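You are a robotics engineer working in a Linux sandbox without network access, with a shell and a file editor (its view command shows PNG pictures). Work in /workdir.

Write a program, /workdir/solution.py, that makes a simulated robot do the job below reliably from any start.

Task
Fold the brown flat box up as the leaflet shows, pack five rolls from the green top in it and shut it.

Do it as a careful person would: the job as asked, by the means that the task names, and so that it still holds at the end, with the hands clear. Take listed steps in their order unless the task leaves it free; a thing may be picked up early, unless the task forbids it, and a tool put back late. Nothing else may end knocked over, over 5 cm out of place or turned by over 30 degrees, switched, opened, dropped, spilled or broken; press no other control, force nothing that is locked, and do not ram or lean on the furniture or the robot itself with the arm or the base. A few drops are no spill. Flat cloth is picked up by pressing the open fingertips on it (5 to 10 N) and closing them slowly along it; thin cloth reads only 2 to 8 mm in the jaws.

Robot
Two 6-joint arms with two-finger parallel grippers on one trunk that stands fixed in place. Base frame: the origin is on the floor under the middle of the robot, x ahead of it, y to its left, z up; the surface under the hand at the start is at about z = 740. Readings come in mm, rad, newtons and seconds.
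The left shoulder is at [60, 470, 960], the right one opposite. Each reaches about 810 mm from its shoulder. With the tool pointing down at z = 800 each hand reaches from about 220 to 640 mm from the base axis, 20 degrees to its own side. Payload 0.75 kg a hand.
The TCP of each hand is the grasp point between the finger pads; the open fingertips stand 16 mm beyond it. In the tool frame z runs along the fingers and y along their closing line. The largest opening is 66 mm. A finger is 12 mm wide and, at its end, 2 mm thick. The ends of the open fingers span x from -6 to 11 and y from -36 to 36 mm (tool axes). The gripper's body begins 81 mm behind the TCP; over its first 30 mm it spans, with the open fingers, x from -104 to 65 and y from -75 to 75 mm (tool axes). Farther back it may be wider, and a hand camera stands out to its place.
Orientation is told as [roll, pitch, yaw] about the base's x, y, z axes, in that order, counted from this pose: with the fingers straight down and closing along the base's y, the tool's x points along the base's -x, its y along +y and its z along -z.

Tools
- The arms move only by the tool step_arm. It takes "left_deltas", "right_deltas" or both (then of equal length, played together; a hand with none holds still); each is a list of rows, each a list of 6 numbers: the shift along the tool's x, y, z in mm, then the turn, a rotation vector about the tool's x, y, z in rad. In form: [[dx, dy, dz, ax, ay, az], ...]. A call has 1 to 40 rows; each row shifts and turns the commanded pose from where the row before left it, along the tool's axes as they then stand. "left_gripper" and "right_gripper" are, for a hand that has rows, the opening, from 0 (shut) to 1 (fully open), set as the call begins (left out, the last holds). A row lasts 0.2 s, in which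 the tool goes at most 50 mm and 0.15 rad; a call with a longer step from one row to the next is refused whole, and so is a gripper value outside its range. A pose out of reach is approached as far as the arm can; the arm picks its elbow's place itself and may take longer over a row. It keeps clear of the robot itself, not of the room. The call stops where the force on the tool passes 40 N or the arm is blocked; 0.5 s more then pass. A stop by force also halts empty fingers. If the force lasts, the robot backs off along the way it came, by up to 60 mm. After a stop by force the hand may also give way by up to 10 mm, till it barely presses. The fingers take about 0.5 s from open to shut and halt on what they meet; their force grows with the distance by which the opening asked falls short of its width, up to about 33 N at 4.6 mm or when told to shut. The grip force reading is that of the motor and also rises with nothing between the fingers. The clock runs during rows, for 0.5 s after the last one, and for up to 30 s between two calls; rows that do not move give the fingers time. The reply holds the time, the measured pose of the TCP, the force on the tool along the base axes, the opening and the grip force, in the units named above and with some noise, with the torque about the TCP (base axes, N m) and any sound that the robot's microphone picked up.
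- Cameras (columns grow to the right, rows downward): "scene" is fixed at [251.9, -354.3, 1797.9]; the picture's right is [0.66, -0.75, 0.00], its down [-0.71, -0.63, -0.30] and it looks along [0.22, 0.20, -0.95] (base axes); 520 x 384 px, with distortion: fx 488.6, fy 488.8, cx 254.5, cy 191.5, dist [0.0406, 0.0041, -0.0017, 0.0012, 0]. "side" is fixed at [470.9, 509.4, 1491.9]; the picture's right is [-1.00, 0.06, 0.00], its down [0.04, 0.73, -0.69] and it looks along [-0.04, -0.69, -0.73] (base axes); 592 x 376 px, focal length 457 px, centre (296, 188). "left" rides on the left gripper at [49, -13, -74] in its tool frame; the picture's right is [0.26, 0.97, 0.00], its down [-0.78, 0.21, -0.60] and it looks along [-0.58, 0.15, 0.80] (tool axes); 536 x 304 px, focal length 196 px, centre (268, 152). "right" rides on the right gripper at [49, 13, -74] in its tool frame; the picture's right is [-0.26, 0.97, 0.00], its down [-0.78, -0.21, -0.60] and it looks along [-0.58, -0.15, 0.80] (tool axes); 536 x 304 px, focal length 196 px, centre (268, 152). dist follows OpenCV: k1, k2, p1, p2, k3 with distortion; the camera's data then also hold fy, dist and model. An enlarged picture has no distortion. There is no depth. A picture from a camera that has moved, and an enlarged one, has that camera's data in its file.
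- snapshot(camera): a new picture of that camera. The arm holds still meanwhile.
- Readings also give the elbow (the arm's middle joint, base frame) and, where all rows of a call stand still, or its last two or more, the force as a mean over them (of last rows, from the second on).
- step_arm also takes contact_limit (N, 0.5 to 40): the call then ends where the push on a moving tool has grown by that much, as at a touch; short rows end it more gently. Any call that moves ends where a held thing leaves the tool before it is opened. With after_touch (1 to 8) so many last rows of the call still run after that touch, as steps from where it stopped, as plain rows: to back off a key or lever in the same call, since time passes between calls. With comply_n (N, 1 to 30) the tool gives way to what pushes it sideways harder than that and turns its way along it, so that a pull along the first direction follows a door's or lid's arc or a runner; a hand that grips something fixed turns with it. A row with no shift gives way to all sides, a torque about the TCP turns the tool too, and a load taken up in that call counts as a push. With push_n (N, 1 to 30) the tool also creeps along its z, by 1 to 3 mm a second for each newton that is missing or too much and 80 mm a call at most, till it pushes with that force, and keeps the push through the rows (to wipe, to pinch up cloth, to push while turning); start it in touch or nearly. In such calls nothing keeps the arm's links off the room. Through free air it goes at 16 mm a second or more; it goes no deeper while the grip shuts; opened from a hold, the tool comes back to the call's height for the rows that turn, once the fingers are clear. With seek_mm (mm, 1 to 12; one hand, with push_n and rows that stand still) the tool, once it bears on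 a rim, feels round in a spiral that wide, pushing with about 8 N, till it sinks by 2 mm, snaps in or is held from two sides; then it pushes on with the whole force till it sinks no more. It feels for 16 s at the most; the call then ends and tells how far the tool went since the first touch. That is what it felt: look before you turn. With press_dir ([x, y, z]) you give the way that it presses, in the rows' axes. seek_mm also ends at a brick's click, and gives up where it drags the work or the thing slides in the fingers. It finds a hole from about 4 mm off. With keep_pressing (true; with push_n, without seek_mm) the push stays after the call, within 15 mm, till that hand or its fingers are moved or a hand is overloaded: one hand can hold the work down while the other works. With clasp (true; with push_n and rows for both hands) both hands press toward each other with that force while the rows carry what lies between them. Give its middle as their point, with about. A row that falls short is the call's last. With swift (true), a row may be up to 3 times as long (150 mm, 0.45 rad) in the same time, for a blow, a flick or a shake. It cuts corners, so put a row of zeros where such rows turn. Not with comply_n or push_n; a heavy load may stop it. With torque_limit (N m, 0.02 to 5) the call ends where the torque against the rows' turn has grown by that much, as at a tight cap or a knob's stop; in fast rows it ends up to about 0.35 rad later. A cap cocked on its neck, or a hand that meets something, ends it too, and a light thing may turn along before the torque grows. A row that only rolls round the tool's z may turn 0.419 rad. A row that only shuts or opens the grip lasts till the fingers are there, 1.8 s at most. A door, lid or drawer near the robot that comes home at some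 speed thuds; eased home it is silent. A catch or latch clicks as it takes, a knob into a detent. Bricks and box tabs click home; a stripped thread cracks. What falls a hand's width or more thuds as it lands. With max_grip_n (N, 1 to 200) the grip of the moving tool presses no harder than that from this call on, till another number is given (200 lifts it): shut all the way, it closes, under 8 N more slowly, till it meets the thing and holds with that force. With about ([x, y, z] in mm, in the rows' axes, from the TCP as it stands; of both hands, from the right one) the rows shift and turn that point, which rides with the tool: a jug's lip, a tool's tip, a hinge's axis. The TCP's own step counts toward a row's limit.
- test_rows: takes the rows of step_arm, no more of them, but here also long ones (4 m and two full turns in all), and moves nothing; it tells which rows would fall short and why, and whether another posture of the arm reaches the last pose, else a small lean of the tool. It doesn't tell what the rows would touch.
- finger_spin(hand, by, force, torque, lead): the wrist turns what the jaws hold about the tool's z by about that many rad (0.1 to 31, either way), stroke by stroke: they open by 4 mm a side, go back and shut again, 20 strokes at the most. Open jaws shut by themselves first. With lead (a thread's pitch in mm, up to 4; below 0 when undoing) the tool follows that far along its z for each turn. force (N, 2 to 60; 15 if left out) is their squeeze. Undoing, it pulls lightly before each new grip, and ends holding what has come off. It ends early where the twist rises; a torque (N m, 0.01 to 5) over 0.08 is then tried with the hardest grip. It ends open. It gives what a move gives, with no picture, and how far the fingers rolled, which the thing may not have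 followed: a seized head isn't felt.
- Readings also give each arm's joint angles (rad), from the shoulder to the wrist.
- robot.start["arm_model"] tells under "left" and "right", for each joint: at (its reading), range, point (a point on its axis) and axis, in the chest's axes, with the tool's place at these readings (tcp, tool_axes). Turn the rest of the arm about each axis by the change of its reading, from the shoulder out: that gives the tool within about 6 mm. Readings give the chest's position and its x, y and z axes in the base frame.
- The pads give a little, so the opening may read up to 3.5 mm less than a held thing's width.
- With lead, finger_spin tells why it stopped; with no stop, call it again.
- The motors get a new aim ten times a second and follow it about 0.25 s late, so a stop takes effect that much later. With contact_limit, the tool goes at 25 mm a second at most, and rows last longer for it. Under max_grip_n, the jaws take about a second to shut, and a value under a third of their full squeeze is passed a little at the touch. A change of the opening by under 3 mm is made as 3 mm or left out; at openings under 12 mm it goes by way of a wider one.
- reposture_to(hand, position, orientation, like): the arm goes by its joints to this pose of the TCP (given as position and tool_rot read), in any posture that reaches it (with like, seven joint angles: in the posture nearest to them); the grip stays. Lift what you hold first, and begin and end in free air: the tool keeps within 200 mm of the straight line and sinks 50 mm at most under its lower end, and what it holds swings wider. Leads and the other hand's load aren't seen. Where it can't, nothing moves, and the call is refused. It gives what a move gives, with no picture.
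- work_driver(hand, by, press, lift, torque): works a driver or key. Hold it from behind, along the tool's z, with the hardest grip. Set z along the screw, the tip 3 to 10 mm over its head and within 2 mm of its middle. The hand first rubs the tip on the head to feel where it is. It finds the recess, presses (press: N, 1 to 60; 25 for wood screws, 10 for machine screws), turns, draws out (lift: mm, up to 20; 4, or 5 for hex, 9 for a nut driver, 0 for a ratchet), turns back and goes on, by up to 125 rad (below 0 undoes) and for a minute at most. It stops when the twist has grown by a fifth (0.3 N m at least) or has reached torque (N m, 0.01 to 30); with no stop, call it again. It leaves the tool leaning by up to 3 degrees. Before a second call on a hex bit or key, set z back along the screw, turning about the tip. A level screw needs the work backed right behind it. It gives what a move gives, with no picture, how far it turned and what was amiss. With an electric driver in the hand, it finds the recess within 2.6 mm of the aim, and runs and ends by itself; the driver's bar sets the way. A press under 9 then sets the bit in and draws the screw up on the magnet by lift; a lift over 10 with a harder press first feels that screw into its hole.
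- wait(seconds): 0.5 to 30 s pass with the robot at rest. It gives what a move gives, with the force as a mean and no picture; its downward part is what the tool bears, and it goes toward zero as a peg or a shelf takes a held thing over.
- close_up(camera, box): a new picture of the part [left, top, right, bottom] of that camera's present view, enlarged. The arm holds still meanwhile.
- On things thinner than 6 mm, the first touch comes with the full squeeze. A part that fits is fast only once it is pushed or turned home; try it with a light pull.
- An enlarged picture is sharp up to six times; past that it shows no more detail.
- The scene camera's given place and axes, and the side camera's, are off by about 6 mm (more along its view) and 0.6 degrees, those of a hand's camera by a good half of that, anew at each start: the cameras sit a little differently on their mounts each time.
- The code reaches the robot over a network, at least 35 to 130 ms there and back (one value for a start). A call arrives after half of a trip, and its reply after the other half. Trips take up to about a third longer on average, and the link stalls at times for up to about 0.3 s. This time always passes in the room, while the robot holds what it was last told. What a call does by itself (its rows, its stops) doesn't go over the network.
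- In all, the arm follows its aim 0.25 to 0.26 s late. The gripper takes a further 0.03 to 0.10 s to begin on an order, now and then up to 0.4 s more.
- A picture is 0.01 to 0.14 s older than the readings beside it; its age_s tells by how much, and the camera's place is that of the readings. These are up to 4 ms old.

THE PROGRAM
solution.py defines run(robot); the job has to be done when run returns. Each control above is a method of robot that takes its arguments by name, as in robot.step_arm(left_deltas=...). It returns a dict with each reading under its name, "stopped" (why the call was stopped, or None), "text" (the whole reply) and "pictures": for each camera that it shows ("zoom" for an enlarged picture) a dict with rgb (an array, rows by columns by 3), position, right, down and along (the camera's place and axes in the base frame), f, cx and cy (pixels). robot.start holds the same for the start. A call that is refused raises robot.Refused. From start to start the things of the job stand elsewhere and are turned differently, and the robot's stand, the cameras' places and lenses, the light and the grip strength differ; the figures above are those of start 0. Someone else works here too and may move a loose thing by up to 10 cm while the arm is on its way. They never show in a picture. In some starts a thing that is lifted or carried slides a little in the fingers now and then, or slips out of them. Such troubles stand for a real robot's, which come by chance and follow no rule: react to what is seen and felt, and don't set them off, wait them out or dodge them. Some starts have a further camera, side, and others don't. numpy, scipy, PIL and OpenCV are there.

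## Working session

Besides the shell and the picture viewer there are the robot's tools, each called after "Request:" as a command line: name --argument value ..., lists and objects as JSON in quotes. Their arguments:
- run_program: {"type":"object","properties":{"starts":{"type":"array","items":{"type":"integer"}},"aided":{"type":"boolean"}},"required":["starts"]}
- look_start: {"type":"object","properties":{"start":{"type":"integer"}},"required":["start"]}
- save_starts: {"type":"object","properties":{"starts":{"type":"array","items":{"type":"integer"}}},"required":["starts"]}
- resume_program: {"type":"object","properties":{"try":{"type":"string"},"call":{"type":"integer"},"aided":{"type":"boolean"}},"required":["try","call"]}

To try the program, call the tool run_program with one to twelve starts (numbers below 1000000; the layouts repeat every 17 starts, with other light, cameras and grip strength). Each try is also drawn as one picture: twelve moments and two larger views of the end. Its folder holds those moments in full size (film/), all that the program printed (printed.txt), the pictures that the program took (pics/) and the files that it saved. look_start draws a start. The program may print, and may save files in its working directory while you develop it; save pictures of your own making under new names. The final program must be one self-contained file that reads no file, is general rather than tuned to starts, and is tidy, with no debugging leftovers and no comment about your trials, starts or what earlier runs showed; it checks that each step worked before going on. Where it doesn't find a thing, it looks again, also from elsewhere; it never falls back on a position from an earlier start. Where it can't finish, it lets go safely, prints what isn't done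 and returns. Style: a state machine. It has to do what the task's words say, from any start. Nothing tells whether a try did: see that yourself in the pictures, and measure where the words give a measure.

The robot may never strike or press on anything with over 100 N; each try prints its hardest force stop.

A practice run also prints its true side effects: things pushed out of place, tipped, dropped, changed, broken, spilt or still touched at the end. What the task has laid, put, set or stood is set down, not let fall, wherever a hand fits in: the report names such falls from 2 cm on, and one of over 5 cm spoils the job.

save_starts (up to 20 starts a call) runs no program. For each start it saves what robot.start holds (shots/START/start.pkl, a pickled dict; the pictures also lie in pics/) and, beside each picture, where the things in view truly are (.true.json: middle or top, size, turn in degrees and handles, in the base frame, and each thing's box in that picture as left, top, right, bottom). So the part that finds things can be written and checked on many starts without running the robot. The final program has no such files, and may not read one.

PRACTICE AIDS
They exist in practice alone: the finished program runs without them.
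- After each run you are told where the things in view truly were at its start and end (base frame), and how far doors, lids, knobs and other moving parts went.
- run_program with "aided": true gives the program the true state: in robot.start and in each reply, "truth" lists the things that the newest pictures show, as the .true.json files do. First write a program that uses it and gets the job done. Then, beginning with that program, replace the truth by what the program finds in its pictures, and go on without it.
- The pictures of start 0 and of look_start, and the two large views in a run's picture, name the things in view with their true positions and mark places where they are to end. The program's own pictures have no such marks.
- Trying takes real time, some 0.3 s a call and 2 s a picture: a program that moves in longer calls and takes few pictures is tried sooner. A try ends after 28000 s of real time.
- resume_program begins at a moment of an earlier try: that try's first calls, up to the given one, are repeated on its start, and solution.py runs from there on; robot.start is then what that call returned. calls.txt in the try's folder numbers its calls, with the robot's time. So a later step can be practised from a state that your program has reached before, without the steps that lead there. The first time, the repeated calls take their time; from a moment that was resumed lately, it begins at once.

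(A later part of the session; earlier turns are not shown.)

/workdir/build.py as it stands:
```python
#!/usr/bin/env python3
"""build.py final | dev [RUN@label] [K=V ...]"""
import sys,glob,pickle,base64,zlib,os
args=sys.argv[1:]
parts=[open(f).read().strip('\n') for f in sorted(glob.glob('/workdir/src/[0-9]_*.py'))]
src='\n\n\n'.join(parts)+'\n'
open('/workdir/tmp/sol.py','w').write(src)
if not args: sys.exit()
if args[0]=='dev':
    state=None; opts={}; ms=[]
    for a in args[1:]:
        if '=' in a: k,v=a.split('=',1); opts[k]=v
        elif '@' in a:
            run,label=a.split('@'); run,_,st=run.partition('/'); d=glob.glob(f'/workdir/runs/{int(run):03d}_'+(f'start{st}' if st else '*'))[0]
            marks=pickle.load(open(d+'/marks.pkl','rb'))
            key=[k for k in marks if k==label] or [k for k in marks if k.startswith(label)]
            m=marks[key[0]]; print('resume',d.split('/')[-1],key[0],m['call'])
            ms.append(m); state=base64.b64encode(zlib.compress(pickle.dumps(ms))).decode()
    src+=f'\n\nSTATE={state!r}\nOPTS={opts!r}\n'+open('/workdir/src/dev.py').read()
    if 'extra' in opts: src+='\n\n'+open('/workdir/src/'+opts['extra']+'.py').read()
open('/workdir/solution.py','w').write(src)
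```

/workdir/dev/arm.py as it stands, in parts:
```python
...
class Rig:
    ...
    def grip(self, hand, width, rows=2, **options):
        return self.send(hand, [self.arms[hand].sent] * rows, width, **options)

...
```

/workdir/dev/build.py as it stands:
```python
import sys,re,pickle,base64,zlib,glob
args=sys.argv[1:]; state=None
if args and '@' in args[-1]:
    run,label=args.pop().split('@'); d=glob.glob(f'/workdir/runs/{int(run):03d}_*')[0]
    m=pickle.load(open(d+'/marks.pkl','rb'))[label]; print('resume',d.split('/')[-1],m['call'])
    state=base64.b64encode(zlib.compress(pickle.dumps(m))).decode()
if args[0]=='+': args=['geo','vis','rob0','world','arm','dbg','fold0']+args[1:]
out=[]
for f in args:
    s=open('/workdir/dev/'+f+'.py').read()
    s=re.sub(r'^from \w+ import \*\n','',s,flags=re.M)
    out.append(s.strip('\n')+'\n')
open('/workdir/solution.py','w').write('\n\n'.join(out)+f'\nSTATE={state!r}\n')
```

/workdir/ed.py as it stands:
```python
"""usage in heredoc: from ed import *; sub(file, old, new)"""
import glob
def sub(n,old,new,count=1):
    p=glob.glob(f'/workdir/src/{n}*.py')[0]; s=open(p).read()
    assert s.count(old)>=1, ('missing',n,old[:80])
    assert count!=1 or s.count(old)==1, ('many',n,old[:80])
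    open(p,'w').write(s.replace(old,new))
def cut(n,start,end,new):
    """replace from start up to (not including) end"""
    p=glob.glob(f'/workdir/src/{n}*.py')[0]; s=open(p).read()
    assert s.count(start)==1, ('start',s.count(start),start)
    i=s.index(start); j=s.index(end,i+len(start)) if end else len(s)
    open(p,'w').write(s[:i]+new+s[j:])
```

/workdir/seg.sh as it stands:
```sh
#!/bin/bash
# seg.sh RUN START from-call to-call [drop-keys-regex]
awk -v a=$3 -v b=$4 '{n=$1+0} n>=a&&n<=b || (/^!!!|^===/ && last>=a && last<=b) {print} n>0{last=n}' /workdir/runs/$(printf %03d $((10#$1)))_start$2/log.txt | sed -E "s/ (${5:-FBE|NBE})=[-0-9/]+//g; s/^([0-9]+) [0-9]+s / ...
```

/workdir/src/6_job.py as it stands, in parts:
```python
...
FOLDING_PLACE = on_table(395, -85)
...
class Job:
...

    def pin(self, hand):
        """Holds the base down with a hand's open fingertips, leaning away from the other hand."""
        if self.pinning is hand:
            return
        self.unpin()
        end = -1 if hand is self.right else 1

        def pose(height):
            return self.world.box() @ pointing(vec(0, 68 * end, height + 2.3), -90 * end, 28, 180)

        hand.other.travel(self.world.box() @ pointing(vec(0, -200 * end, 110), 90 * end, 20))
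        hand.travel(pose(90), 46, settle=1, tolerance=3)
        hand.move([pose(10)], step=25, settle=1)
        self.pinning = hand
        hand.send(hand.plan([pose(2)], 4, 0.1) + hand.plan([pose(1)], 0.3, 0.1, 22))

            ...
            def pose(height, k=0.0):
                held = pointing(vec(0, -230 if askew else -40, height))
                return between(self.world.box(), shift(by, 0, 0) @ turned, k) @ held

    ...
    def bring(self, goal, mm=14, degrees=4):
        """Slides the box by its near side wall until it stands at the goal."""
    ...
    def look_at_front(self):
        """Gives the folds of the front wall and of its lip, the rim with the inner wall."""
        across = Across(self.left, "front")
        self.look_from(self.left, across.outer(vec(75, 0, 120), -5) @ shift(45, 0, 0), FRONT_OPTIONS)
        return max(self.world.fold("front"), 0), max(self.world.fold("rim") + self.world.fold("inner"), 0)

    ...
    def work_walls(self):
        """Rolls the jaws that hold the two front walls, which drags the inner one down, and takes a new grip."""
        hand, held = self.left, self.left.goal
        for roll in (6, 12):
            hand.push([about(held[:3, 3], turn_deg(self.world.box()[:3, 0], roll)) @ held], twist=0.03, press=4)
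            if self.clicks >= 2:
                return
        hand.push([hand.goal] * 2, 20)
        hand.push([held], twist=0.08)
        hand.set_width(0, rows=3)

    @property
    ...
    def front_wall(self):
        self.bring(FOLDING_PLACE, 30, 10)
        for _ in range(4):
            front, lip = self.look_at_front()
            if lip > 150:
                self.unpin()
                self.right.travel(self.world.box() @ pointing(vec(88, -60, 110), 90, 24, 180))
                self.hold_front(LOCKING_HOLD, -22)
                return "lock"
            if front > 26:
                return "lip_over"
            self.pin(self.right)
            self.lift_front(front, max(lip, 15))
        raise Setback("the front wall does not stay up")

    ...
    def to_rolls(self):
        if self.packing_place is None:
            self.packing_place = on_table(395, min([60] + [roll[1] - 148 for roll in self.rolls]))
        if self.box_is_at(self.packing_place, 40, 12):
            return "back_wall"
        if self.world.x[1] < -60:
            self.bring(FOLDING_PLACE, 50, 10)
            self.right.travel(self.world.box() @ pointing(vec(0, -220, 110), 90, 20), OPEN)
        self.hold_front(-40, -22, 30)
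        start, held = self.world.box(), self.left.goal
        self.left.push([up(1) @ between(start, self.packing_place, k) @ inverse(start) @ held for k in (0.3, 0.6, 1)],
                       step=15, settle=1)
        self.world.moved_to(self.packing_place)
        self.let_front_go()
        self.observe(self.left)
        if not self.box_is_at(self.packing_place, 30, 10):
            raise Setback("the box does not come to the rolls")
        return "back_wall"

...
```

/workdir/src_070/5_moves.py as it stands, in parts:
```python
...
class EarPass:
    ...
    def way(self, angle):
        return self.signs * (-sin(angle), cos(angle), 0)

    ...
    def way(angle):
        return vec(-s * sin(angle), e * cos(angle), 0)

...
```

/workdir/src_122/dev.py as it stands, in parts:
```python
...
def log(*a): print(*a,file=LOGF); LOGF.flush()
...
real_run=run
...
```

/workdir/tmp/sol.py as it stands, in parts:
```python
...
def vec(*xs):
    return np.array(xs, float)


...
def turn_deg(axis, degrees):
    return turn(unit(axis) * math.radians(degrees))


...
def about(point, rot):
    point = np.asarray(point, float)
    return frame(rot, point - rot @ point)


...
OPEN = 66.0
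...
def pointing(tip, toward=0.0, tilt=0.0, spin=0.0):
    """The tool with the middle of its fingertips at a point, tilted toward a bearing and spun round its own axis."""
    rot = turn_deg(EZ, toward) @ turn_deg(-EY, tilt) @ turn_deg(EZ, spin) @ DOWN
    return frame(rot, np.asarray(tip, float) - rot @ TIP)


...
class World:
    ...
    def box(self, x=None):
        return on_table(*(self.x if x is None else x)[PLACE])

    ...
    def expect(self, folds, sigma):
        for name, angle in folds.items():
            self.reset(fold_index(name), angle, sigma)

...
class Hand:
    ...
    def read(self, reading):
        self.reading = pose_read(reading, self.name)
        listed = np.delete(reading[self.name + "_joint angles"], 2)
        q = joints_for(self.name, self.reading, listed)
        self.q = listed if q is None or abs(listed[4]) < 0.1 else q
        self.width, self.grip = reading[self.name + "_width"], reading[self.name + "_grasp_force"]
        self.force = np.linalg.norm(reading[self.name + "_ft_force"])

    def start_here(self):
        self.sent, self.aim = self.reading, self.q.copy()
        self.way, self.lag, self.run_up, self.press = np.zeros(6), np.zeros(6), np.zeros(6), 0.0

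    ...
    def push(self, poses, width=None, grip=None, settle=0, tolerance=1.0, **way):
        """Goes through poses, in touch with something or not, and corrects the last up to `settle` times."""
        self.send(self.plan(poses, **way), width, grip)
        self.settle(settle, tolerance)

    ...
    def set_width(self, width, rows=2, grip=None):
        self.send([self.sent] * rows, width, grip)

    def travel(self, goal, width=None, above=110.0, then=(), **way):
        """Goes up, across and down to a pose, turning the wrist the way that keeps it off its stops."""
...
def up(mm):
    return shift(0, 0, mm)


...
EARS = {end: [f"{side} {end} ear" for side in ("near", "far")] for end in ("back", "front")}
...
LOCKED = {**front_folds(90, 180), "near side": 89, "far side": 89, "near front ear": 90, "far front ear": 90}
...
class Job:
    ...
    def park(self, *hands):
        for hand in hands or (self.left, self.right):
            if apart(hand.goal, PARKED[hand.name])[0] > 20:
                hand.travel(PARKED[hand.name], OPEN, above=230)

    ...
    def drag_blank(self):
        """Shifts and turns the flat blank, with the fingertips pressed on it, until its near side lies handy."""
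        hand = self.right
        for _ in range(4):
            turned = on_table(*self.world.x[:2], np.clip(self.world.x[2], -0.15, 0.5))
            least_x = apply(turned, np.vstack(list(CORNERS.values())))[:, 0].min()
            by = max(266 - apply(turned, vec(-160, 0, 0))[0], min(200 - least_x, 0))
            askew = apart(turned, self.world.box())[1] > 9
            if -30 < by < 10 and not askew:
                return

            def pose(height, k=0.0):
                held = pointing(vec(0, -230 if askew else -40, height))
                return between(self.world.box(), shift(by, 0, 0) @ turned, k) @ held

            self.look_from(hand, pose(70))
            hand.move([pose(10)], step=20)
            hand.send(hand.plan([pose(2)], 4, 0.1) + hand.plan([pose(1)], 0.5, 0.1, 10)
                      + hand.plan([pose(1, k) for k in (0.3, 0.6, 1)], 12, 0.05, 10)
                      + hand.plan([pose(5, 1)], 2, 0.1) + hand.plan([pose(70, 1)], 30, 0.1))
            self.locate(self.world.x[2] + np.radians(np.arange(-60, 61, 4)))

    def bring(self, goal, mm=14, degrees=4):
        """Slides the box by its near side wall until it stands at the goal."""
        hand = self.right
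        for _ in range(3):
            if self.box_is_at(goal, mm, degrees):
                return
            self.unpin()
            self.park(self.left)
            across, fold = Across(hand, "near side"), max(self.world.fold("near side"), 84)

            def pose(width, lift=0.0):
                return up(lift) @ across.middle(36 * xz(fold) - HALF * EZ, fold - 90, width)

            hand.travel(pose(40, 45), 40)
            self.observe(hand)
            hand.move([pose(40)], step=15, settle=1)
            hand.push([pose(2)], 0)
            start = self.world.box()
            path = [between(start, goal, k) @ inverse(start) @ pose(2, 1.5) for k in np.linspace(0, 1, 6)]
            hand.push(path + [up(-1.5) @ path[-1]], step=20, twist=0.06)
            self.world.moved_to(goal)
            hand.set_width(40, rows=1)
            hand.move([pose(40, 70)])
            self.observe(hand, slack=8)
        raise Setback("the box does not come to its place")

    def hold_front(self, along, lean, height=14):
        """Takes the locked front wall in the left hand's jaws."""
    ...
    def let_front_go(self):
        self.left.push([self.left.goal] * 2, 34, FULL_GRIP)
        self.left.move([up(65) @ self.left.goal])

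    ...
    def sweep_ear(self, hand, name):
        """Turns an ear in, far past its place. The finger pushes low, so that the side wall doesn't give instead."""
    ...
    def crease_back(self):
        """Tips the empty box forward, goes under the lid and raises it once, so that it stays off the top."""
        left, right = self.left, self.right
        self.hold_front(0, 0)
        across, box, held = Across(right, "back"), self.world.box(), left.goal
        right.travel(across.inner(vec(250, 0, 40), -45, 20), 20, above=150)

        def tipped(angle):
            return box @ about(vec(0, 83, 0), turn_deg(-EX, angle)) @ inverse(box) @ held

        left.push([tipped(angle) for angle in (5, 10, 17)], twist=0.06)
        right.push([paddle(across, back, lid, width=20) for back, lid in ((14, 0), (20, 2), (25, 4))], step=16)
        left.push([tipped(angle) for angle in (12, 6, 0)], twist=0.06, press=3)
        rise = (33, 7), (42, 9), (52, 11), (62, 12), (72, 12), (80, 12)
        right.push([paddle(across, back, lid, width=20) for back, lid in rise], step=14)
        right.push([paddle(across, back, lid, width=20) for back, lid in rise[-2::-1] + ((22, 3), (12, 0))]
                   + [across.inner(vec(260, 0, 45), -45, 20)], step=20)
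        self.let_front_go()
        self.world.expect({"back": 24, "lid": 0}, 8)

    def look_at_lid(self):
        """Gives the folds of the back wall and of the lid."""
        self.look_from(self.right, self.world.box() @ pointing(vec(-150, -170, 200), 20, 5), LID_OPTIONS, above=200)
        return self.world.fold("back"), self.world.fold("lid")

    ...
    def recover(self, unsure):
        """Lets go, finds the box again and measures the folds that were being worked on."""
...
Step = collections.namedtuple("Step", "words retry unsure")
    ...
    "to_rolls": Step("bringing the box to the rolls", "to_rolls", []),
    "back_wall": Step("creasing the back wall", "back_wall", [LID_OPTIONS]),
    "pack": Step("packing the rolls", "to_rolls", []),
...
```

```bash
cd /workdir; cat runs/128_start232/log.txt | cut -c1-200; ls runs/128_start232 runs/128_start232/pics; python3 - <<'E'
import cv2,numpy as np
d='runs/128_start232/'
ims=[cv2.imread(d+n+'.png') for n in 'abc']
h=480
ims=[cv2.resize(i,(int(i.shape[1]*h/i.shape[0]),h)) for i in ims]
cv2.imwrite('tmp/m.png',np.hstack(ims))
E
```

```text
start keys ['stopped', 'text', 't', 'left_position', 'left_tool_rot']
473 761s press_tabs_home:1625 R8 tip 90,69,113 miss 2,2,13 w66 g0 F-14,-12,1 | FBE=89 FFE=90 FS=88 front=90 inner=109 NBE=88 NFE=90 NS=88 rim=71 box 385 -89 -3 UP 744 1 
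474 SEE right press_tabs_home:1625 FAIL clash 0.44 0.1s box 398 -88 -2.2 err [13.4  0.8  0.8] 
474 SEE right press_tabs_home:1625 ok clash 0.02 0.1s box 381 -90 -2.5 err [-3.6 -1.   0.5] rim=65/71
475 763s press_tabs_home:1626 R7 tip 92,81,73 miss 4,1,9 w0 g22 F3,2,5 | FBE=89 FFE=90 FS=88 front=90 inner=109 NBE=88 NFE=90 NS=88 rim=71 box 385 -89 -3 UP 744 1 
476 764s press_tabs_home:1626 R1 tip 88,79,64 miss 0,-0,1 w0 g22 F3,2,4 | FBE=89 FFE=90 FS=88 front=90 inner=109 NBE=88 NFE=90 NS=88 rim=71 box 385 -89 -3 UP 744 1 
477 767s press_tabs_home:1627 R8 tip 88,79,59 miss 0,-1,3 w0 g22 F-5,-5,10 | FBE=89 FFE=90 FS=88 front=90 inner=108 NBE=88 NFE=90 NS=88 rim=72 box 383 -90 -3 UP 745 2 
478 769s press_tabs_home:1631 R7 tip 89,78,58 miss 1,-1,3 w0 g22 F-6,-1,21 | FBE=89 FFE=90 FS=88 front=90 inner=107 NBE=88 NFE=90 NS=88 rim=73 box 383 -89 -3 UP 745 2 
479 770s work_walls:1644 L4 tip -46,81,11 miss -6,-1,-8 w9 g29 F-4,12,13 | FBE=89 FFE=90 FS=89 front=90 inner=101 NBE=88 NFE=90 NS=89 rim=80 box 383 -89 -3 [heard: click, click]
480 772s press_tabs_home:1635 R7 tip 88,56,125 miss 3,3,13 w0 g22 F15,13,-3 | FBE=89 FFE=90 FS=89 front=90 inner=100 NBE=88 NFE=90 NS=89 rim=80 box 382 -90 -4 
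481 773s press_tabs_home:1638 R2 tip 92,20,122 miss 4,-1,7 w0 g22 F15,11,-3 | FBE=89 FFE=90 FS=89 front=90 inner=100 NBE=88 NFE=90 NS=89 rim=80 box 382 -90 -4 
482 775s experiment:2214 R5 tip 2,-43,91 miss 2,-3,1 w66 g0 F10,7,-6 | FBE=89 FFE=90 front=90 inner=100 NBE=88 NFE=90 NS=89 rim=80 box 382 -90 -4 
485 776s experiment:2216 L2 tip -45,81,13 miss -5,-1,-6 w33 g0 F-6,15,11 | FBE=89 FFE=90 front=90 inner=99 NBE=88 NFE=90 NS=89 rim=80 box 383 -99 -4 
488 777s experiment:2218 L1 tip -49,77,25 miss -8,-5,-10 w34 g0 F7,-15,-5 | FBE=89 FFE=90 front=90 inner=99 NBE=88 NFE=90 NS=89 rim=80 box 382 -99 -3 
SHOT end FBE=89 FFE=90 front=90 inner=99 NBE=88 NFE=90 NS=89 rim=80 box 382 -99 -3 [[284.0, 178.0, 750.0, 0.0], [347.0, 166.0, 750.0, 0.0], [471.0, 198.0, 750.0, 0.0], [540.0, 194.0, 750.0, 0.0], [606
END real 16 offsets [ 1.8 -0.  -0.3 -4.8  0.9  5.2] [ 0.5 -0.   0.2 -1.2  1.2 -2.5]
runs/128_start232:
a.png
a_w.png
b.png
b_w.png
c.png
c_w.png
calls.txt
end.png
film
film.png
log.txt
looks.pkl
pics
printed.txt
solution.py

runs/128_start232/pics:
525_right.json
525_right.png
534_right.json
534_right.png
535_zoom.json
535_zoom.png
537_right.json
537_right.png
538_zoom.json
538_zoom.png
540_right.json
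540_right.png
541_zoom.json
541_zoom.png
542_zoom.json
542_zoom.png
```

View /workdir/tmp/m.png

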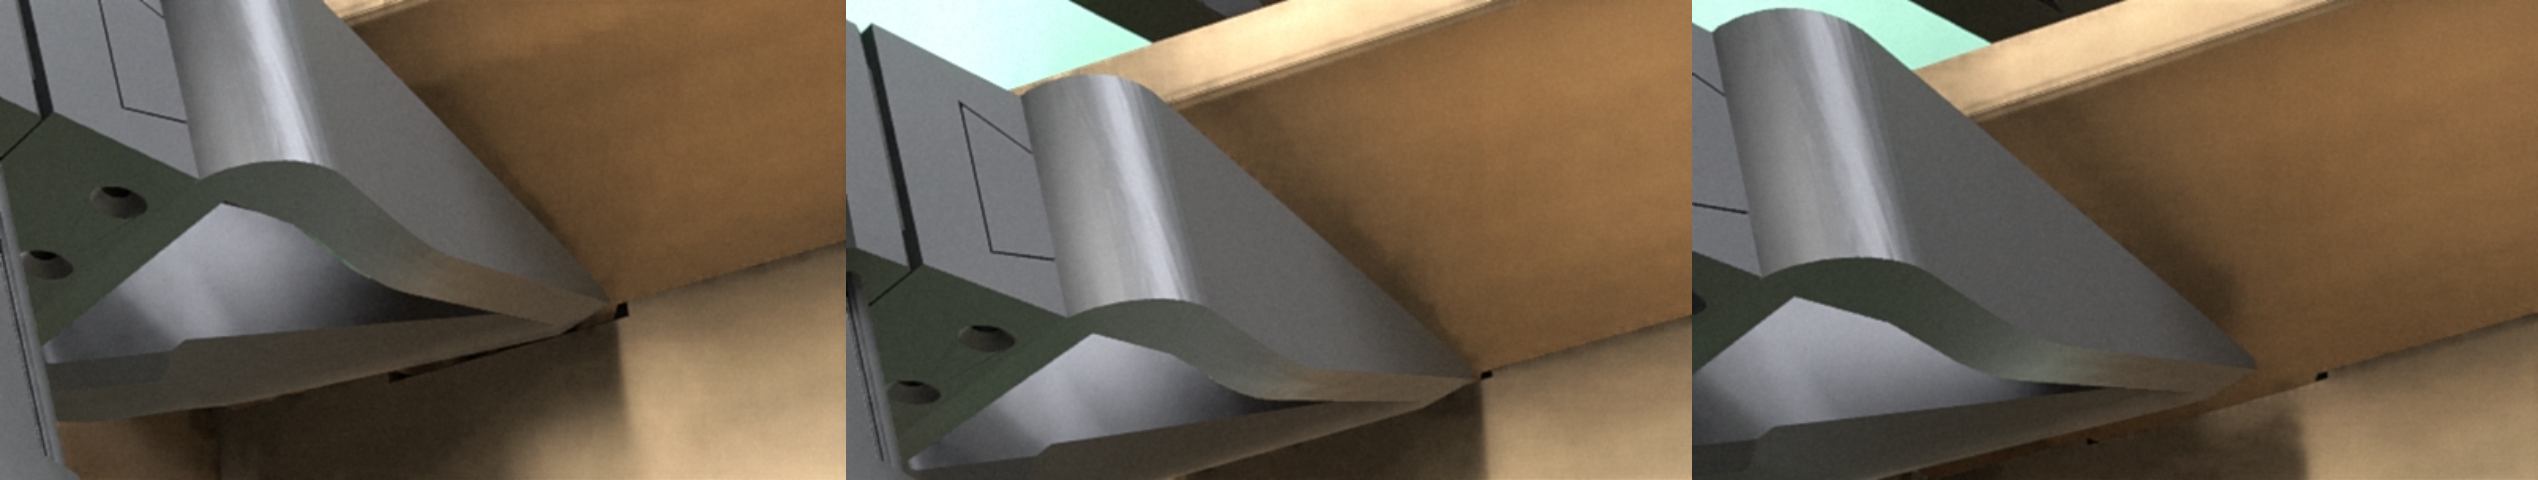

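```bash
cd /workdir; cp -r src src_128; python3 - <<'E'
from ed import *
sub(6,'''        """Rolls the jaws that hold the two front walls, which drags the inner one down, and takes a new grip."""
        hand, held = self.left, self.left.goal
        for roll in (6, 12):
            hand.push([about(held[:3, 3], turn_deg(self.world.box()[:3, 0], roll)) @ held], twist=0.03, press=4)
            if self.clicks >= 2:
                return
        hand.push([hand.goal] * 2, 20)
        hand.push([held], twist=0.08)
        hand.set_width(0, rows=3)
''','''        """Rolls the jaws that hold the two front walls, which drags the inner one down. Then they take a new grip
        or, once the tabs are home, come up out of the slots' way while the box is still held down."""
        hand, held = self.left, self.left.goal
        for roll in (6, 12):
            if self.clicks < 2:
                hand.push([about(held[:3, 3], turn_deg(self.world.box()[:3, 0], roll)) @ held], twist=0.03, press=4)
        hand.push([hand.goal] * 2, 22)
        if self.clicks < 2:
            hand.push([held], twist=0.08)
            hand.set_width(0, rows=3)
        else:
            hand.push([up(18) @ held], step=6, twist=0.08)
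''')
sub(6,'''        self.bring(FOLDING_PLACE, 30, 10)
        for _ in range(4):
            front, lip = self.look_at_front()
''','''        self.bring(FOLDING_PLACE, 30, 10)
        if not self.pinning:
            self.stand_by(self.right)
        for _ in range(4):
            front, lip = self.look_at_front()
''')
sub(6,'''        hand.other.travel(self.world.box() @ pointing(vec(0, -200 * end, 110), 90 * end, 20))
        hand.travel(pose(90)''','''        self.stand_by(hand.other)
        hand.travel(pose(90)''')
sub(6,'''    def pin(self, hand):
''','''    def stand_by(self, hand):
        """Takes a hand to its own side of the box, out of the other one's way."""
        end = -1 if hand is self.right else 1
        hand.travel(self.world.box() @ pointing(vec(0, 200 * end, 110), -90 * end, 20))

    def pin(self, hand):
''')
sub(6,'''            self.right.travel(self.world.box() @ pointing(vec(0, -220, 110), 90, 20), OPEN)
''','''            self.stand_by(self.right)
''')
E
grep -n "stand_by" src/6_job.py; ./seg.sh 127 232 787 850 "NFE|FFE|NS|FS|front|inner|rim" 170
```

```text
134:    def stand_by(self, hand):
149:        self.stand_by(hand.other)
626:            self.stand_by(self.right)
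670:            self.stand_by(self.right)
787 SEE left to_rolls ok clash 0.09 0.1s box 394 35 -0.6 err [1.7 7.2 0.4]
=== MARK back_wall.787 real 704
788 look_at_lid R16 tip -150,-174,196 miss -0,-4,-4 w66 g0 F-4,-10,-2 | NBE=87 NW=91 box 392 28 -1 
789 SEE right look_at_lid ok clash 0.01 1.2s box 390 27 -0.4 err [-2.  -0.8  0.6]
790 hold_front L8 tip 3,80,77 miss 3,2,1 w35 g0 F2,-1,4 | FBE=71 NBE=87 box 392 28 -1 
791 SEE left hold_front ok clash 0.05 0.1s box 388 34 -0.8 err [-4.   6.4  0.2] FBE=88/71
792 hold_front L5 tip 2,81,17 miss 2,3,2 w35 g0 F1,-3,4 | FBE=71 NBE=87 box 392 28 -1 
793 hold_front L1 tip 2,81,15 miss 2,3,-0 w35 g0 F2,-1,4 | FBE=71 NBE=87 box 392 28 -1 
794 hold_front L2 tip 1,80,15 miss 1,2,-0 w8 g32 F2,-0,6 | FBE=71 NBE=87 box 391 35 -1 
795 crease_back R16 tip 5,-338,40 miss 5,1,6 w20 g0 F-0,-0,5 | tuck=68 box 391 35 -1 
796 crease_back L7 tip 4,85,17 miss 4,3,1 w8 g32 F9,-9,-8 | tuck=68 box 395 42 -1 UP 766 16 
797 crease_back R8 tip 2,-266,69 miss 2,1,-0 w20 g0 F1,-0,-8 | FW=90 tuck=68 box 395 42 -1 UP 767 17 
798 crease_back L6 tip 2,83,15 miss 2,5,-0 w8 g33 F-8,10,7 | FW=90 lid=17 tuck=67 box 393 38 0 UP 745 3 
799 crease_back R17 tip 2,-100,173 miss 2,-3,-6 w20 g1 F-10,-8,1 | lid=88 tuck=67 box 393 38 -1 UP 743 1 
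800 crease_back R21 tip 1,-349,38 miss 1,-0,-1 w20 g0 F7,1,-9 | lid=13 tuck=68 box 393 38 -1 
801 let_front_go L2 tip 1,83,12 miss 1,4,-3 w34 g0 F-8,9,2 | lid=13 tuck=68 box 393 38 -1 
802 let_front_go L3 tip 1,79,82 miss 1,1,2 w34 g0 F0,1,-6 | lid=13 tuck=68 box 393 38 -1 
803 look_at_lid R17 tip -149,-170,196 miss 1,0,-4 w66 g0 F-4,-11,-2 | NBE=87 NW=91 box 393 38 -1 
804 SEE right look_at_lid ok clash 0.01 1.1s box 391 38 -0.9 err [-2.5  0.3  0.1]
805 hold_front L8 tip 4,81,77 miss 4,3,1 w34 g0 F1,-2,4 | NBE=87 NW=91 box 393 38 -1 
806 SEE left hold_front ok clash 0.06 0.1s box 389 45 -0.9 err [-4.2  6.8  0.1]
807 hold_front L5 tip 2,82,15 miss 2,4,-0 w34 g0 F1,-2,4 | NBE=87 NW=91 box 393 38 -1 
808 hold_front L1 tip 1,82,13 miss 1,4,-2 w34 g0 F-6,6,3 | NBE=87 NW=91 box 393 38 -1 
809 hold_front L2 tip 1,81,13 miss 1,3,-2 w8 g32 F-6,6,4 | NBE=87 NW=91 box 392 47 -1 
810 crease_back R16 tip 2,-338,37 miss 2,0,3 w20 g0 F-8,-1,5 | lid=14 tuck=68 box 392 47 -1 
811 crease_back L7 tip 3,87,19 miss 3,4,2 w8 g32 F10,-8,-7 | lid=14 tuck=68 box 396 54 0 UP 770 17 
812 crease_back R8 tip 1,-266,70 miss 1,1,0 w20 g0 F-2,-0,-8 | lid=14 tuck=68 box 396 54 0 UP 770 17 
813 crease_back L6 tip 1,84,13 miss 1,6,-2 w8 g32 F-8,9,5 | FW=90 lid=32 tuck=68 box 392 49 -1 
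814 crease_back R17 tip 2,-98,174 miss 2,-1,-5 w20 g0 F-9,-9,1 | lid=87 tuck=68 box 392 49 -1 
815 crease_back R21 tip 0,-348,36 miss 0,1,-3 w20 g0 F8,1,-9 | lid=14 tuck=68 box 393 49 -1 
816 let_front_go L2 tip -0,83,11 miss -0,5,-4 w34 g0 F-6,5,2 | lid=14 tuck=68 box 393 49 -1 
817 let_front_go L3 tip 0,80,79 miss 0,2,-1 w34 g0 F0,1,-6 | lid=14 tuck=68 box 393 49 -1 
818 look_at_lid R17 tip -147,-170,196 miss 3,-0,-4 w66 g0 F-5,-10,-2 | NBE=87 NW=91 box 393 49 -1 
819 SEE right look_at_lid ok clash 0.01 1.1s box 390 50 -1.1 err [-2.6  0.6 -0.1]
820 hold_front L8 tip 4,82,77 miss 4,4,1 w34 g0 F2,-2,4 | NBE=87 NW=91 box 393 49 -1 
821 SEE left hold_front ok clash 0.06 0.1s box 389 56 -1.2 err [-4.1  6.8 -0.2]
822 hold_front L5 tip 4,80,16 miss 4,2,0 w34 g0 F2,-2,4 | NBE=87 NW=91 box 393 49 -1 
823 hold_front L1 tip 2,81,14 miss 2,3,-2 w34 g0 F10,-9,-6 | NBE=87 NW=91 box 393 49 -1 
824 hold_front L2 tip 2,80,14 miss 2,2,-1 w8 g32 F10,-9,0 | NBE=87 NW=91 box 393 57 -1 
825 crease_back R16 tip 2,-340,34 miss 2,-1,0 w20 g0 F-9,-0,5 | lid=15 tuck=68 box 392 57 -1 
826 crease_back L7 tip 3,87,17 miss 3,4,1 w8 g32 F9,-7,-6 | lid=15 tuck=68 box 395 65 -1 UP 767 16 
827 crease_back R8 tip 1,-266,68 miss 1,1,-1 w20 g0 F1,-1,-8 | lid=15 tuck=68 box 395 65 -1 UP 768 17 
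828 crease_back L6 tip 2,82,14 miss 2,4,-1 w8 g32 F-9,9,4 | FW=90 lid=33 tuck=68 box 392 59 -1 
829 crease_back R17 tip -0,-98,177 miss -0,-1,-2 w20 g0 F-8,-10,2 | lid=85 tuck=68 box 393 59 -1 
830 crease_back R21 tip 3,-350,38 miss 3,-1,-1 w20 g0 F9,1,-10 | lid=11 tuck=68 box 393 58 -1 
831 let_front_go L2 tip 2,81,14 miss 2,3,-1 w34 g0 F-9,8,2 | lid=11 tuck=68 box 393 58 -1 
832 let_front_go L3 tip 1,79,82 miss 1,0,1 w34 g0 F-1,1,-7 | lid=11 tuck=68 box 393 58 -1 
!!! SETBACK back_wall the lid does not stay off the top back_wall:1912
833 let_go L2 tip 0,77,83 miss -0,-1,1 w46 g0 F4,-2,-5 | lid=11 tuck=68 box 393 58 -1 
834 let_go L6 tip 0,75,158 miss 1,-2,0 w46 g0 F1,0,-6 | FW=90 lid=11 NW=91 tuck=68 box 393 58 -1 
835 let_go R2 tip 2,-350,39 miss -0,0,0 w32 g0 F7,2,-8 | FW=90 lid=11 NW=91 tuck=68 box 393 58 -1 
836 let_go R6 tip 4,-403,89 miss 1,0,-3 w32 g0 F-1,1,-9 | NBE=87 tuck=68 box 393 58 -1 
837 park L15 tip -100,372,244 miss -1,-0,0 w66 g0 F8,-1,0 | FW=90 lid=11 NW=91 tuck=68 box 393 58 -1 
838 park R14 tip -76,-656,243 miss 2,1,-1 w66 g0 F2,-1,-5 | box 393 58 -1 
839 SEE scene locate ok clash 0.00 0.2s box 390 60 -0.9 err [-3.1  1.8  0.1]
840 SEE scene recover ok clash 0.00 1.2s box 390 60 -0.9 err [-2.8  1.5  0.1]
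=== MARK back_wall.840 real 774
841 look_at_lid R14 tip -152,-173,199 miss -2,-3,-1 w66 g0 F-4,-10,-2 | lid=11 NBE=87 NW=91 tuck=68 box 393 58 -1 
842 SEE right look_at_lid ok clash 0.01 1.0s box 391 59 -1.1 err [-2.   1.5 -0.1] back=0/-0 lid=11/11
843 hold_front L14 tip -1,84,75 miss -1,6,-1 w36 g0 F-8,8,2 | NBE=87 NW=91 box 393 58 -1 
844 SEE left hold_front ok clash 0.02 0.1s box 389 65 -1.1 err [-4.3  7.1 -0.1]
845 hold_front L5 tip 2,82,17 miss 2,4,1 w36 g0 F1,-2,4 | NBE=87 NW=91 box 393 58 -1 
846 hold_front L1 tip -1,82,12 miss -1,4,-3 w36 g0 F-9,8,2 | NBE=87 NW=91 box 393 58 -1 
847 hold_front L2 tip -1,81,12 miss -1,3,-4 w8 g32 F-9,8,3 | FBE=72 NBE=87 box 393 67 -1 
848 crease_back R16 tip 5,-341,37 miss 5,-2,3 w20 g0 F-7,-2,6 | lid=12 tuck=68 box 393 67 -1 
849 crease_back L7 tip 2,83,16 miss 2,1,0 w8 g32 F10,-7,-7 | lid=12 tuck=68 box 397 71 -1 UP 769 16 
850 crease_back R8 tip 2,-266,72 miss 2,1,3 w20 g0 F-1,-1,-8 | lid=12 tuck=68 box 397 71 -1 UP 769 16 
```

```bash
cd /workdir; python3 - <<'E'
import glob,re
rows=[]
for d in sorted(glob.glob('runs/1[012]*_start*')):
    try: L=open(d+'/log.txt').read().split('\n')
    except: continue
    if not any('MARK survey' in l for l in L): continue
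    v={}; out=None; n=0
    for l in L:
        if ' SEE ' not in l:
            for k,x in re.findall(r' (FBE|NBE|back|lid)=(-?\d+)',l): v[k]=int(x)
        if 'MARK back_wall' in l and out is None: out=dict(v)
        if 'MARK pack' in l and out is not None and 'after' not in out: out['after']=(v.get('back'),v.get('lid'))
    if out: rows.append((min(out.get('FBE',0),out.get('NBE',0)),d[5:],out.get('FBE'),out.get('NBE'),out.get('after')))
rows.sort()
print(len(rows)); 
for r in rows[:14]: print(r)
E
```

```text
62
(71, '127_start232', 71, 87, None)
(83, '117_start205', 85, 83, (1, 11))
(84, '107_start173', 89, 84, (1, 11))
(86, '103_start4', 89, 86, (2, 11))
(86, '107_start172', 88, 86, (1, 11))
(86, '115_start186', 88, 86, (2, 11))
(86, '117_start173', 88, 86, (1, 11))
(86, '117_start178', 90, 86, (1, 11))
(86, '123_start224', 89, 86, (1, 11))
(87, '103_start13', 88, 87, (2, 11))
(87, '103_start16', 88, 87, (None, 11))
(87, '103_start2', 88, 87, (None, 11))
(87, '103_start5', 90, 87, (1, 11))
(87, '105_start1', 88, 87, (2, 11))
```

```bash
cd /workdir; awk '/MARK back_wall/{p=1} /MARK pack/{p=0} p' runs/123_start224/log.txt | sed -E 's/ (NFE|FFE|NS|FS|front|inner|rim)=[-0-9/]+//g' | cut -c1-150
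```

```text
=== MARK back_wall.715 real 629
716 1100s look_at_lid:1931 R10 tip -149,-170,201 miss 1,0,1 w66 g0 F-5,-11,-5 | NBE=86 NW=93 box 396 17 -1 
717 SEE right look_at_lid:1931 ok clash 0.08 1.1s box 393 20 -0.2 err [-3.2  3.1  0.8] NBE=91/86 NW=99/93
718 1103s hold_front:1432 L8 tip -2,79,75 miss -2,1,-2 w36 g0 F-4,4,3 | FBE=89 NBE=86 box 396 17 -1 
719 SEE left hold_front:1433 ok clash 0.02 0.1s box 393 22 -0.5 err [-2.5  4.5  0.5] NBE=91/86
720 1105s hold_front:1434 L5 tip 1,78,16 miss 1,-0,0 w36 g0 F2,-3,4 | FBE=89 NBE=86 box 396 17 -1 
721 1106s hold_front:1435 L2 tip 1,78,15 miss 1,-0,-0 w8 g27 F4,-6,7 | FBE=89 NBE=86 box 396 20 -1 
722 1110s crease_back:1914 R16 tip 2,-341,35 miss 2,-2,0 w20 g0 F-7,-1,5 | tuck=71 box 396 20 -1 
723 1112s crease_back:1919 L7 tip 1,83,17 miss 1,-0,1 w8 g27 F12,-10,-7 | tuck=71 box 396 24 -1 UP 766 17 
724 1114s crease_back:1920 R8 tip 1,-268,68 miss 1,-1,-1 w20 g0 F-2,-2,-9 | FW=86 tuck=71 box 396 24 -1 UP 766 17 
725 1116s crease_back:1921 L6 tip 0,79,15 miss 0,1,-0 w9 g27 F-11,12,4 | FW=86 lid=11 tuck=71 box 396 20 0 UP 746 3 
726 1120s crease_back:1923 R17 tip -1,-98,177 miss -1,-2,-2 w20 g0 F-11,-9,1 | FW=86 lid=11 NW=93 tuck=71 box 397 20 0 UP 744 2 
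727 1125s crease_back:1924 R21 tip -0,-349,37 miss -0,-1,-2 w20 g0 F9,1,-8 | tuck=71 box 397 20 0 
728 1126s let_front_go:1440 L2 tip 1,78,15 miss 1,-0,-1 w34 g0 F-6,7,4 | tuck=71 box 397 20 0 
729 1127s let_front_go:1441 L3 tip 0,77,82 miss 0,-1,2 w34 g0 F-2,2,-7 | tuck=71 box 397 20 0 
730 1131s look_at_lid:1931 R17 tip -150,-168,201 miss 0,2,1 w66 g0 F-5,-10,-2 | FBE=89 NW=93 box 397 20 0 
731 SEE right look_at_lid:1931 ok clash 0.09 1.3s box 393 23 0.1 err [-3.6  2.6  0.1] NW=99/93
732 1136s park:1268 R14 tip -96,-623,245 miss 2,-0,1 w66 g0 F-8,6,-5 | FBE=89 NBE=88 box 397 20 0 
```

```bash
cd /workdir; python3 - <<'E'
from ed import *
sub(6,'''        for _ in range(3):
            if self.look_at_lid()[0] > 15:
                self.park(self.right)
                return "pack"
            self.crease_back()
''','''        for attempt in range(3):
            if self.look_at_lid()[0] > 15:
                self.park(self.right)
                return "pack"
            self.hold_front(0, 0)
            for name in EARS["back"] if attempt else ():
                self.sweep_ear(self.right, name)
                self.world.expect(LOCKED, 1)
            self.crease_back()
            self.let_front_go()
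''')
sub(6,'''        left, right = self.left, self.right
        self.hold_front(0, 0)
''','''        left, right = self.left, self.right
''')
sub(6,'''step=20)
        self.let_front_go()
        self.world.expect({"back": 24''','''step=20)
        self.world.expect({"back": 24''')
sub(6,'''Step("creasing the back wall", "back_wall",''','''Step("creasing the back wall", "to_rolls",''')
E
./build.py dev 127/232@back_wall.787 truth=0 setbacks=2
```

```text
resume 127_start232 back_wall.787 787
```

Request:
resume_program --try "127_start232" --call 787 --aided true

```text
start 232: the program ran to its end; ended at 1307 s after 45 calls; force stops 2, the hardest at 40 N; side effects: none; picture: runs/129_start232/film.png
truly, at the start (base frame, mm): brown flat box middle [411.0, -333.0, 741.0], turned -154.0 degrees; roll middle [450.0, 52.0, 750.0], turned 51.0 degrees; brown flat box inside top [411.0, -335.0, 743.0], turned -154.0 degrees; roll middle [335.0, 18.0, 750.0], turned -39.0 degrees; roll middle [332.0, -74.0, 750.0], turned -115.0 degrees; roll middle [564.0, -101.0, 750.0], turned 132.0 degrees; roll middle [453.0, -73.0, 750.0], turned 11.0 degrees; brown flat box back wall middle [457.0, -431.0, 741.0], turned to -0.0 degrees (shut 90.0, open 0.0); brown flat box right back ear middle [337.0, -487.0, 741.0], turned to 0.0 degrees (shut 90.0, open 0.0); brown flat box right side middle [291.0, -390.0, 741.0], turned to 0.0 degrees (shut 90.0, open 0.0); brown flat box lid middle [502.0, -524.0, 741.0], turned to 0.0 degrees (shut 90.0, open 0.0); brown flat box right lid wing middle [393.0, -579.0, 741.0], turned to 0.0 degrees (shut 90.0, open 0.0); brown flat box left back ear middle [577.0, -373.0, 741.0], turned to 0.0 degrees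 (shut 90.0, open 0.0); brown flat box inner wall middle [338.0, -182.0, 741.0], turned to -0.0 degrees (shut 90.0, open 0.0); brown flat box left lid wing middle [614.0, -474.0, 741.0], turned to 0.0 degrees (shut 90.0, open 0.0); brown flat box left side middle [531.0, -275.0, 741.0], turned to 0.0 degrees (shut 90.0, open 0.0)
truly, at the end (base frame, mm): brown flat box middle [396.0, 38.0, 741.0], turned 179.0 degrees; roll middle [284.0, 178.0, 750.0], turned 46.0 degrees; brown flat box inside top [396.0, 37.0, 743.0], turned 179.0 degrees; roll middle [347.0, 166.0, 750.0], turned -23.0 degrees; roll middle [471.0, 198.0, 750.0], turned 35.0 degrees; roll middle [540.0, 194.0, 750.0], turned -82.0 degrees; roll middle [606.0, 194.0, 750.0], turned 178.0 degrees; brown flat box right lid wing middle [269.0, -155.0, 792.0], turned to 0.6 degrees (shut 90.0, open 0.0); brown flat box lid flap middle [390.0, -232.0, 852.0], turned to 1.2 degrees (shut 90.0, open 0.0); brown flat box lid middle [391.0, -156.0, 790.0], turned to 39.0 degrees (shut 90.0, open 0.0); brown flat box right back ear middle [317.0, -40.0, 768.0], turned to 86.9 degrees (shut 90.0, open 0.0); hinge pin middle [389.0, 472.0, 759.0], turned -90.0 degrees; brown flat box right side middle [289.0, 41.0, 768.0], turned to 90.1 degrees (shut 90.0, open 0.0); brown flat box back wall middle [393.0, -70.0, 741.0], turned to -0.0 degrees (shut 90.0, open 0.0); hinge pin middle [427.0, 472.0, 759.0], turned -90.0 degrees; hinge pin middle [465.0, 472.0, 759.0], turned -90.0 degrees
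truly, parts that move: brown flat box back wall turns from 90 (shut) to 0 (open) degrees: -0 at the start, -2.6 to 0.9 on the way, -0 at the end; brown flat box right back ear turns from 90 (shut) to 0 (open) degrees: 0 at the start, 0 to 87.6 on the way, 86.9 at the end; brown flat box right side turns from 90 (shut) to 0 (open) degrees: 0 at the start, 0 to 91.4 on the way, 90.1 at the end; brown flat box lid turns from 90 (shut) to 0 (open) degrees: 0 at the start, -1.1 to 93.1 on the way, 39 at the end; brown flat box right lid wing turns from 90 (shut) to 0 (open) degrees: 0 at the start, 0 to 0.7 on the way, 0.6 at the end; brown flat box left back ear turns from 90 (shut) to 0 (open) degrees: 0 at the start, 0 to 88.7 on the way, 71.7 at the end; brown flat box inner wall turns from 90 (shut) to 0 (open) degrees: -0 at the start, -0 to 109.3 on the way, 97.8 at the end; brown flat box left lid wing turns from 90 (shut) to 0 (open) degrees: 0 at the start, 0 to 1.4 on the way, 0.5 at the end
```

```bash
cd /workdir; ./seg.sh 129 232 787 850 "NFE|FFE|NS|FS|front|inner|rim" 190
```

```text
788 look_at_lid R16 tip -75,-39,252 miss 75,131,52 w66 g0 F-6,-10,-3 | FBE=71 NBE=87 box 400 -97 2 [right hand out of reach, approached as far as the arm can: row 11 (row 11: the arm is stre
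!!! SETBACK back_wall right hand out of reach, approached as far as the arm can send:910 <- move:929 <- travel:959 <- look_from <- look_at_lid:1949 <- back_wall:1918
790 let_go L2 tip -37,72,101 miss -0,-0,0 w46 g0 F3,-3,-7 | FBE=71 NBE=87 box 400 -97 2 
791 let_go L6 tip -66,74,172 miss -1,2,2 w46 g0 F1,-1,-6 | FBE=71 NBE=87 box 400 -97 2 
792 park L14 tip -98,397,249 miss 2,3,5 w66 g0 F10,-2,2 | NBE=87 box 400 -97 2 
793 park R20 tip -91,-634,241 miss -2,2,-3 w66 g0 F-8,5,-3 | NW=1 box 400 -97 2 
794 SEE scene locate FAIL clash 0.66 0.2s box 396 -108 5.4 err [ -4.  -11.    3.4] tuck=68/0 FW=92/0 NW=93/1
795 SEE scene recover ok clash 0.23 1.3s box 397 -96 2.0 err [-3.2  1.3 -0. ] lid=-2/0 tuck=68/0 FW=91/0 NW=93/1
=== MARK to_rolls.795 real 9
796 stand_by R18 tip 3,-200,110 miss 3,0,-0 w66 g0 F-9,-3,3 | FBE=71 NBE=87 NW=1 box 400 -97 2 
797 hold_front L14 tip -41,87,76 miss -1,9,-0 w36 g0 F-1,3,3 | FBE=71 box 400 -97 2 
798 SEE left hold_front ok clash 0.06 0.1s box 401 -90 2.4 err [0.8 7.  0.4] tuck=68/0 FBE=88/71 FW=91/0
799 hold_front L4 tip -41,87,27 miss -1,9,-4 w36 g0 F-2,1,4 | FBE=71 box 399 -95 2 
800 hold_front L1 tip -40,86,24 miss -0,8,-8 w36 g0 F-6,13,4 | FBE=71 box 399 -94 2 
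801 hold_front L2 tip -39,84,25 miss 1,6,-7 w8 g32 F-3,6,4 | NBE=87 box 399 -86 1 
802 to_rolls L10 tip -35,202,33 miss 3,5,1 w8 g32 F6,-11,-7 | back=-1 NBE=87 box 395 30 0 UP 750 1 
803 to_rolls L1 tip -35,202,31 miss 3,5,-1 w8 g32 F-2,7,4 | NBE=87 box 395 31 -1 UP 748 1 
804 let_front_go L2 tip -38,82,31 miss 2,4,-1 w34 g0 F-2,6,5 | NBE=87 box 395 31 -1 
805 let_front_go L3 tip -36,79,98 miss 4,1,1 w34 g0 F-1,1,-7 | NBE=87 box 395 31 -1 
806 SEE left to_rolls ok clash 0.13 0.1s box 399 38 -0.5 err [4.4 7.1 0.5] tuck=68/0 FW=91/0
=== MARK back_wall.806 real 18
807 look_at_lid R16 tip -149,-175,199 miss 1,-5,-1 w66 g0 F-5,-11,-3 | FBE=71 NBE=87 NW=1 box 395 31 -1 
808 SEE right look_at_lid ok clash 0.24 1.0s box 393 29 -0.7 err [-2.4 -2.   0.3] back=-0/-0 FBE=88/71 NW=93/1
809 hold_front L8 tip -0,81,75 miss -0,3,-2 w34 g0 F1,-2,4 | FBE=71 NBE=87 NW=1 box 395 31 -1 
810 SEE left hold_front ok clash 0.05 0.1s box 391 37 -0.9 err [-4.5  6.   0.1] FBE=88/71 NW=93/1
811 hold_front L5 tip -1,82,15 miss -1,3,-1 w34 g0 F1,-2,3 | FBE=71 NBE=87 NW=1 box 395 31 -1 
812 hold_front L1 tip -0,82,13 miss -0,4,-3 w34 g0 F-8,9,3 | FBE=71 NBE=87 NW=1 box 395 31 -1 
813 hold_front L2 tip -0,82,13 miss -0,4,-3 w8 g32 F-6,6,3 | FBE=71 NBE=87 NW=1 box 395 40 -1 
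814 crease_back R16 tip 2,-339,36 miss 2,0,2 w20 g0 F-8,-0,5 | FBE=71 NBE=87 box 395 39 -1 
815 crease_back L7 tip 2,85,17 miss 2,2,1 w8 g32 F10,-8,-7 | FBE=71 lid=-1 NBE=87 box 397 45 -1 UP 769 16 
816 crease_back R8 tip 2,-268,69 miss 2,-1,-1 w20 g0 F-1,-1,-8 | lid=4 NW=1 box 398 46 -1 UP 770 17 
817 crease_back L6 tip 1,81,12 miss 1,3,-3 w9 g32 F-9,8,5 | lid=22 NW=1 tuck=3 box 396 38 -1 UP 747 4 
818 crease_back R17 tip 2,-98,176 miss 2,-1,-3 w20 g0 F-9,-8,1 | lid=93 tuck=1 box 396 38 -1 UP 743 1 
819 crease_back R21 tip 3,-348,39 miss 3,1,0 w20 g0 F8,1,-9 | FBE=72 lid=39 NBE=87 tuck=1 box 396 38 -1 
820 let_front_go L2 tip 1,80,12 miss 1,2,-3 w34 g0 F1,-0,2 | FBE=72 lid=39 NBE=87 tuck=1 box 396 38 -1 
821 let_front_go L3 tip 2,78,83 miss 2,0,2 w34 g0 F-1,0,-7 | FBE=72 lid=39 NBE=87 tuck=1 box 396 38 -1 
822 look_at_lid R17 tip -151,-168,200 miss -1,2,-0 w66 g0 F-4,-10,-2 | FBE=72 NBE=87 box 396 38 -1 
823 SEE right look_at_lid FAIL clash 0.41 1.0s box 391 37 -0.9 err [-5.5 -1.   0.1] back=24/-0 FBE=88/72 NW=93/1
823 SEE right look_at_lid FAIL clash 0.41 1.0s box 391 37 -0.9 err [-5.5 -1.   0.1] back=24/-0 FBE=88/72 NW=93/1
!!! SETBACK back_wall the box does not look as expected observe <- look_from:1323 <- look_at_lid:1949 <- back_wall:1918
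824 let_go L2 tip 2,77,86 miss 0,-1,1 w46 g0 F4,-3,-5 | FBE=72 NBE=87 box 396 38 -1 
825 let_go L6 tip 2,76,163 miss 1,-1,2 w46 g0 F0,-0,-6 | lid=39 NBE=87 tuck=1 box 396 38 -1 
826 park L15 tip -94,392,248 miss 5,0,4 w66 g0 F9,-2,1 | lid=39 NBE=87 tuck=1 box 396 38 -1 
827 park R14 tip -81,-638,243 miss 2,1,-1 w66 g0 F-8,5,-4 | tuck=1 box 396 38 -1 
828 SEE scene locate FAIL clash 0.22 0.2s box 392 40 2.1 err [-4.   2.   3.1] tuck=67/1
829 SEE scene recover FAIL clash 0.30 1.1s box 392 40 2.1 err [-4.   2.   3.1] tuck=67/1
=== MARK to_rolls.829 real 51
=== MARK back_wall.829 real 51
830 look_at_lid R14 tip -149,-170,201 miss 1,0,1 w66 g0 F-5,-11,-3 | lid=39 NBE=87 tuck=1 box 396 38 -1 
831 SEE right look_at_lid FAIL clash 0.47 0.9s box 392 40 2.1 err [-4.   2.   3.1] back=0/-0 lid=0/39 tuck=67/1 NW=93/1
831 SEE right look_at_lid FAIL clash 0.47 1.0s box 392 40 2.1 err [-4.   2.   3.1] back=0/-0 lid=0/39 tuck=67/1 NW=93/1
!!! SETBACK back_wall the box does not look as expected observe <- look_from:1323 <- look_at_lid:1949 <- back_wall:1918
```

```bash
cd /workdir; cat > src/x1.py <<'E'
def experiment(job):
    R=G['robot']
    job.world.expect({"near wing":0,"far wing":0,"tuck":0},1)
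    for h in (job.left,job.right): h.read(R.start); h.start_here()
    job.world.x[:2]=400,-97
    job.recover([])
    real_run(R,job,"lid_flaps")
E
./build.py dev 127/232@back_wall.787 truth=0 setbacks=2 extra=x1
```

```text
resume 127_start232 back_wall.787 787
```

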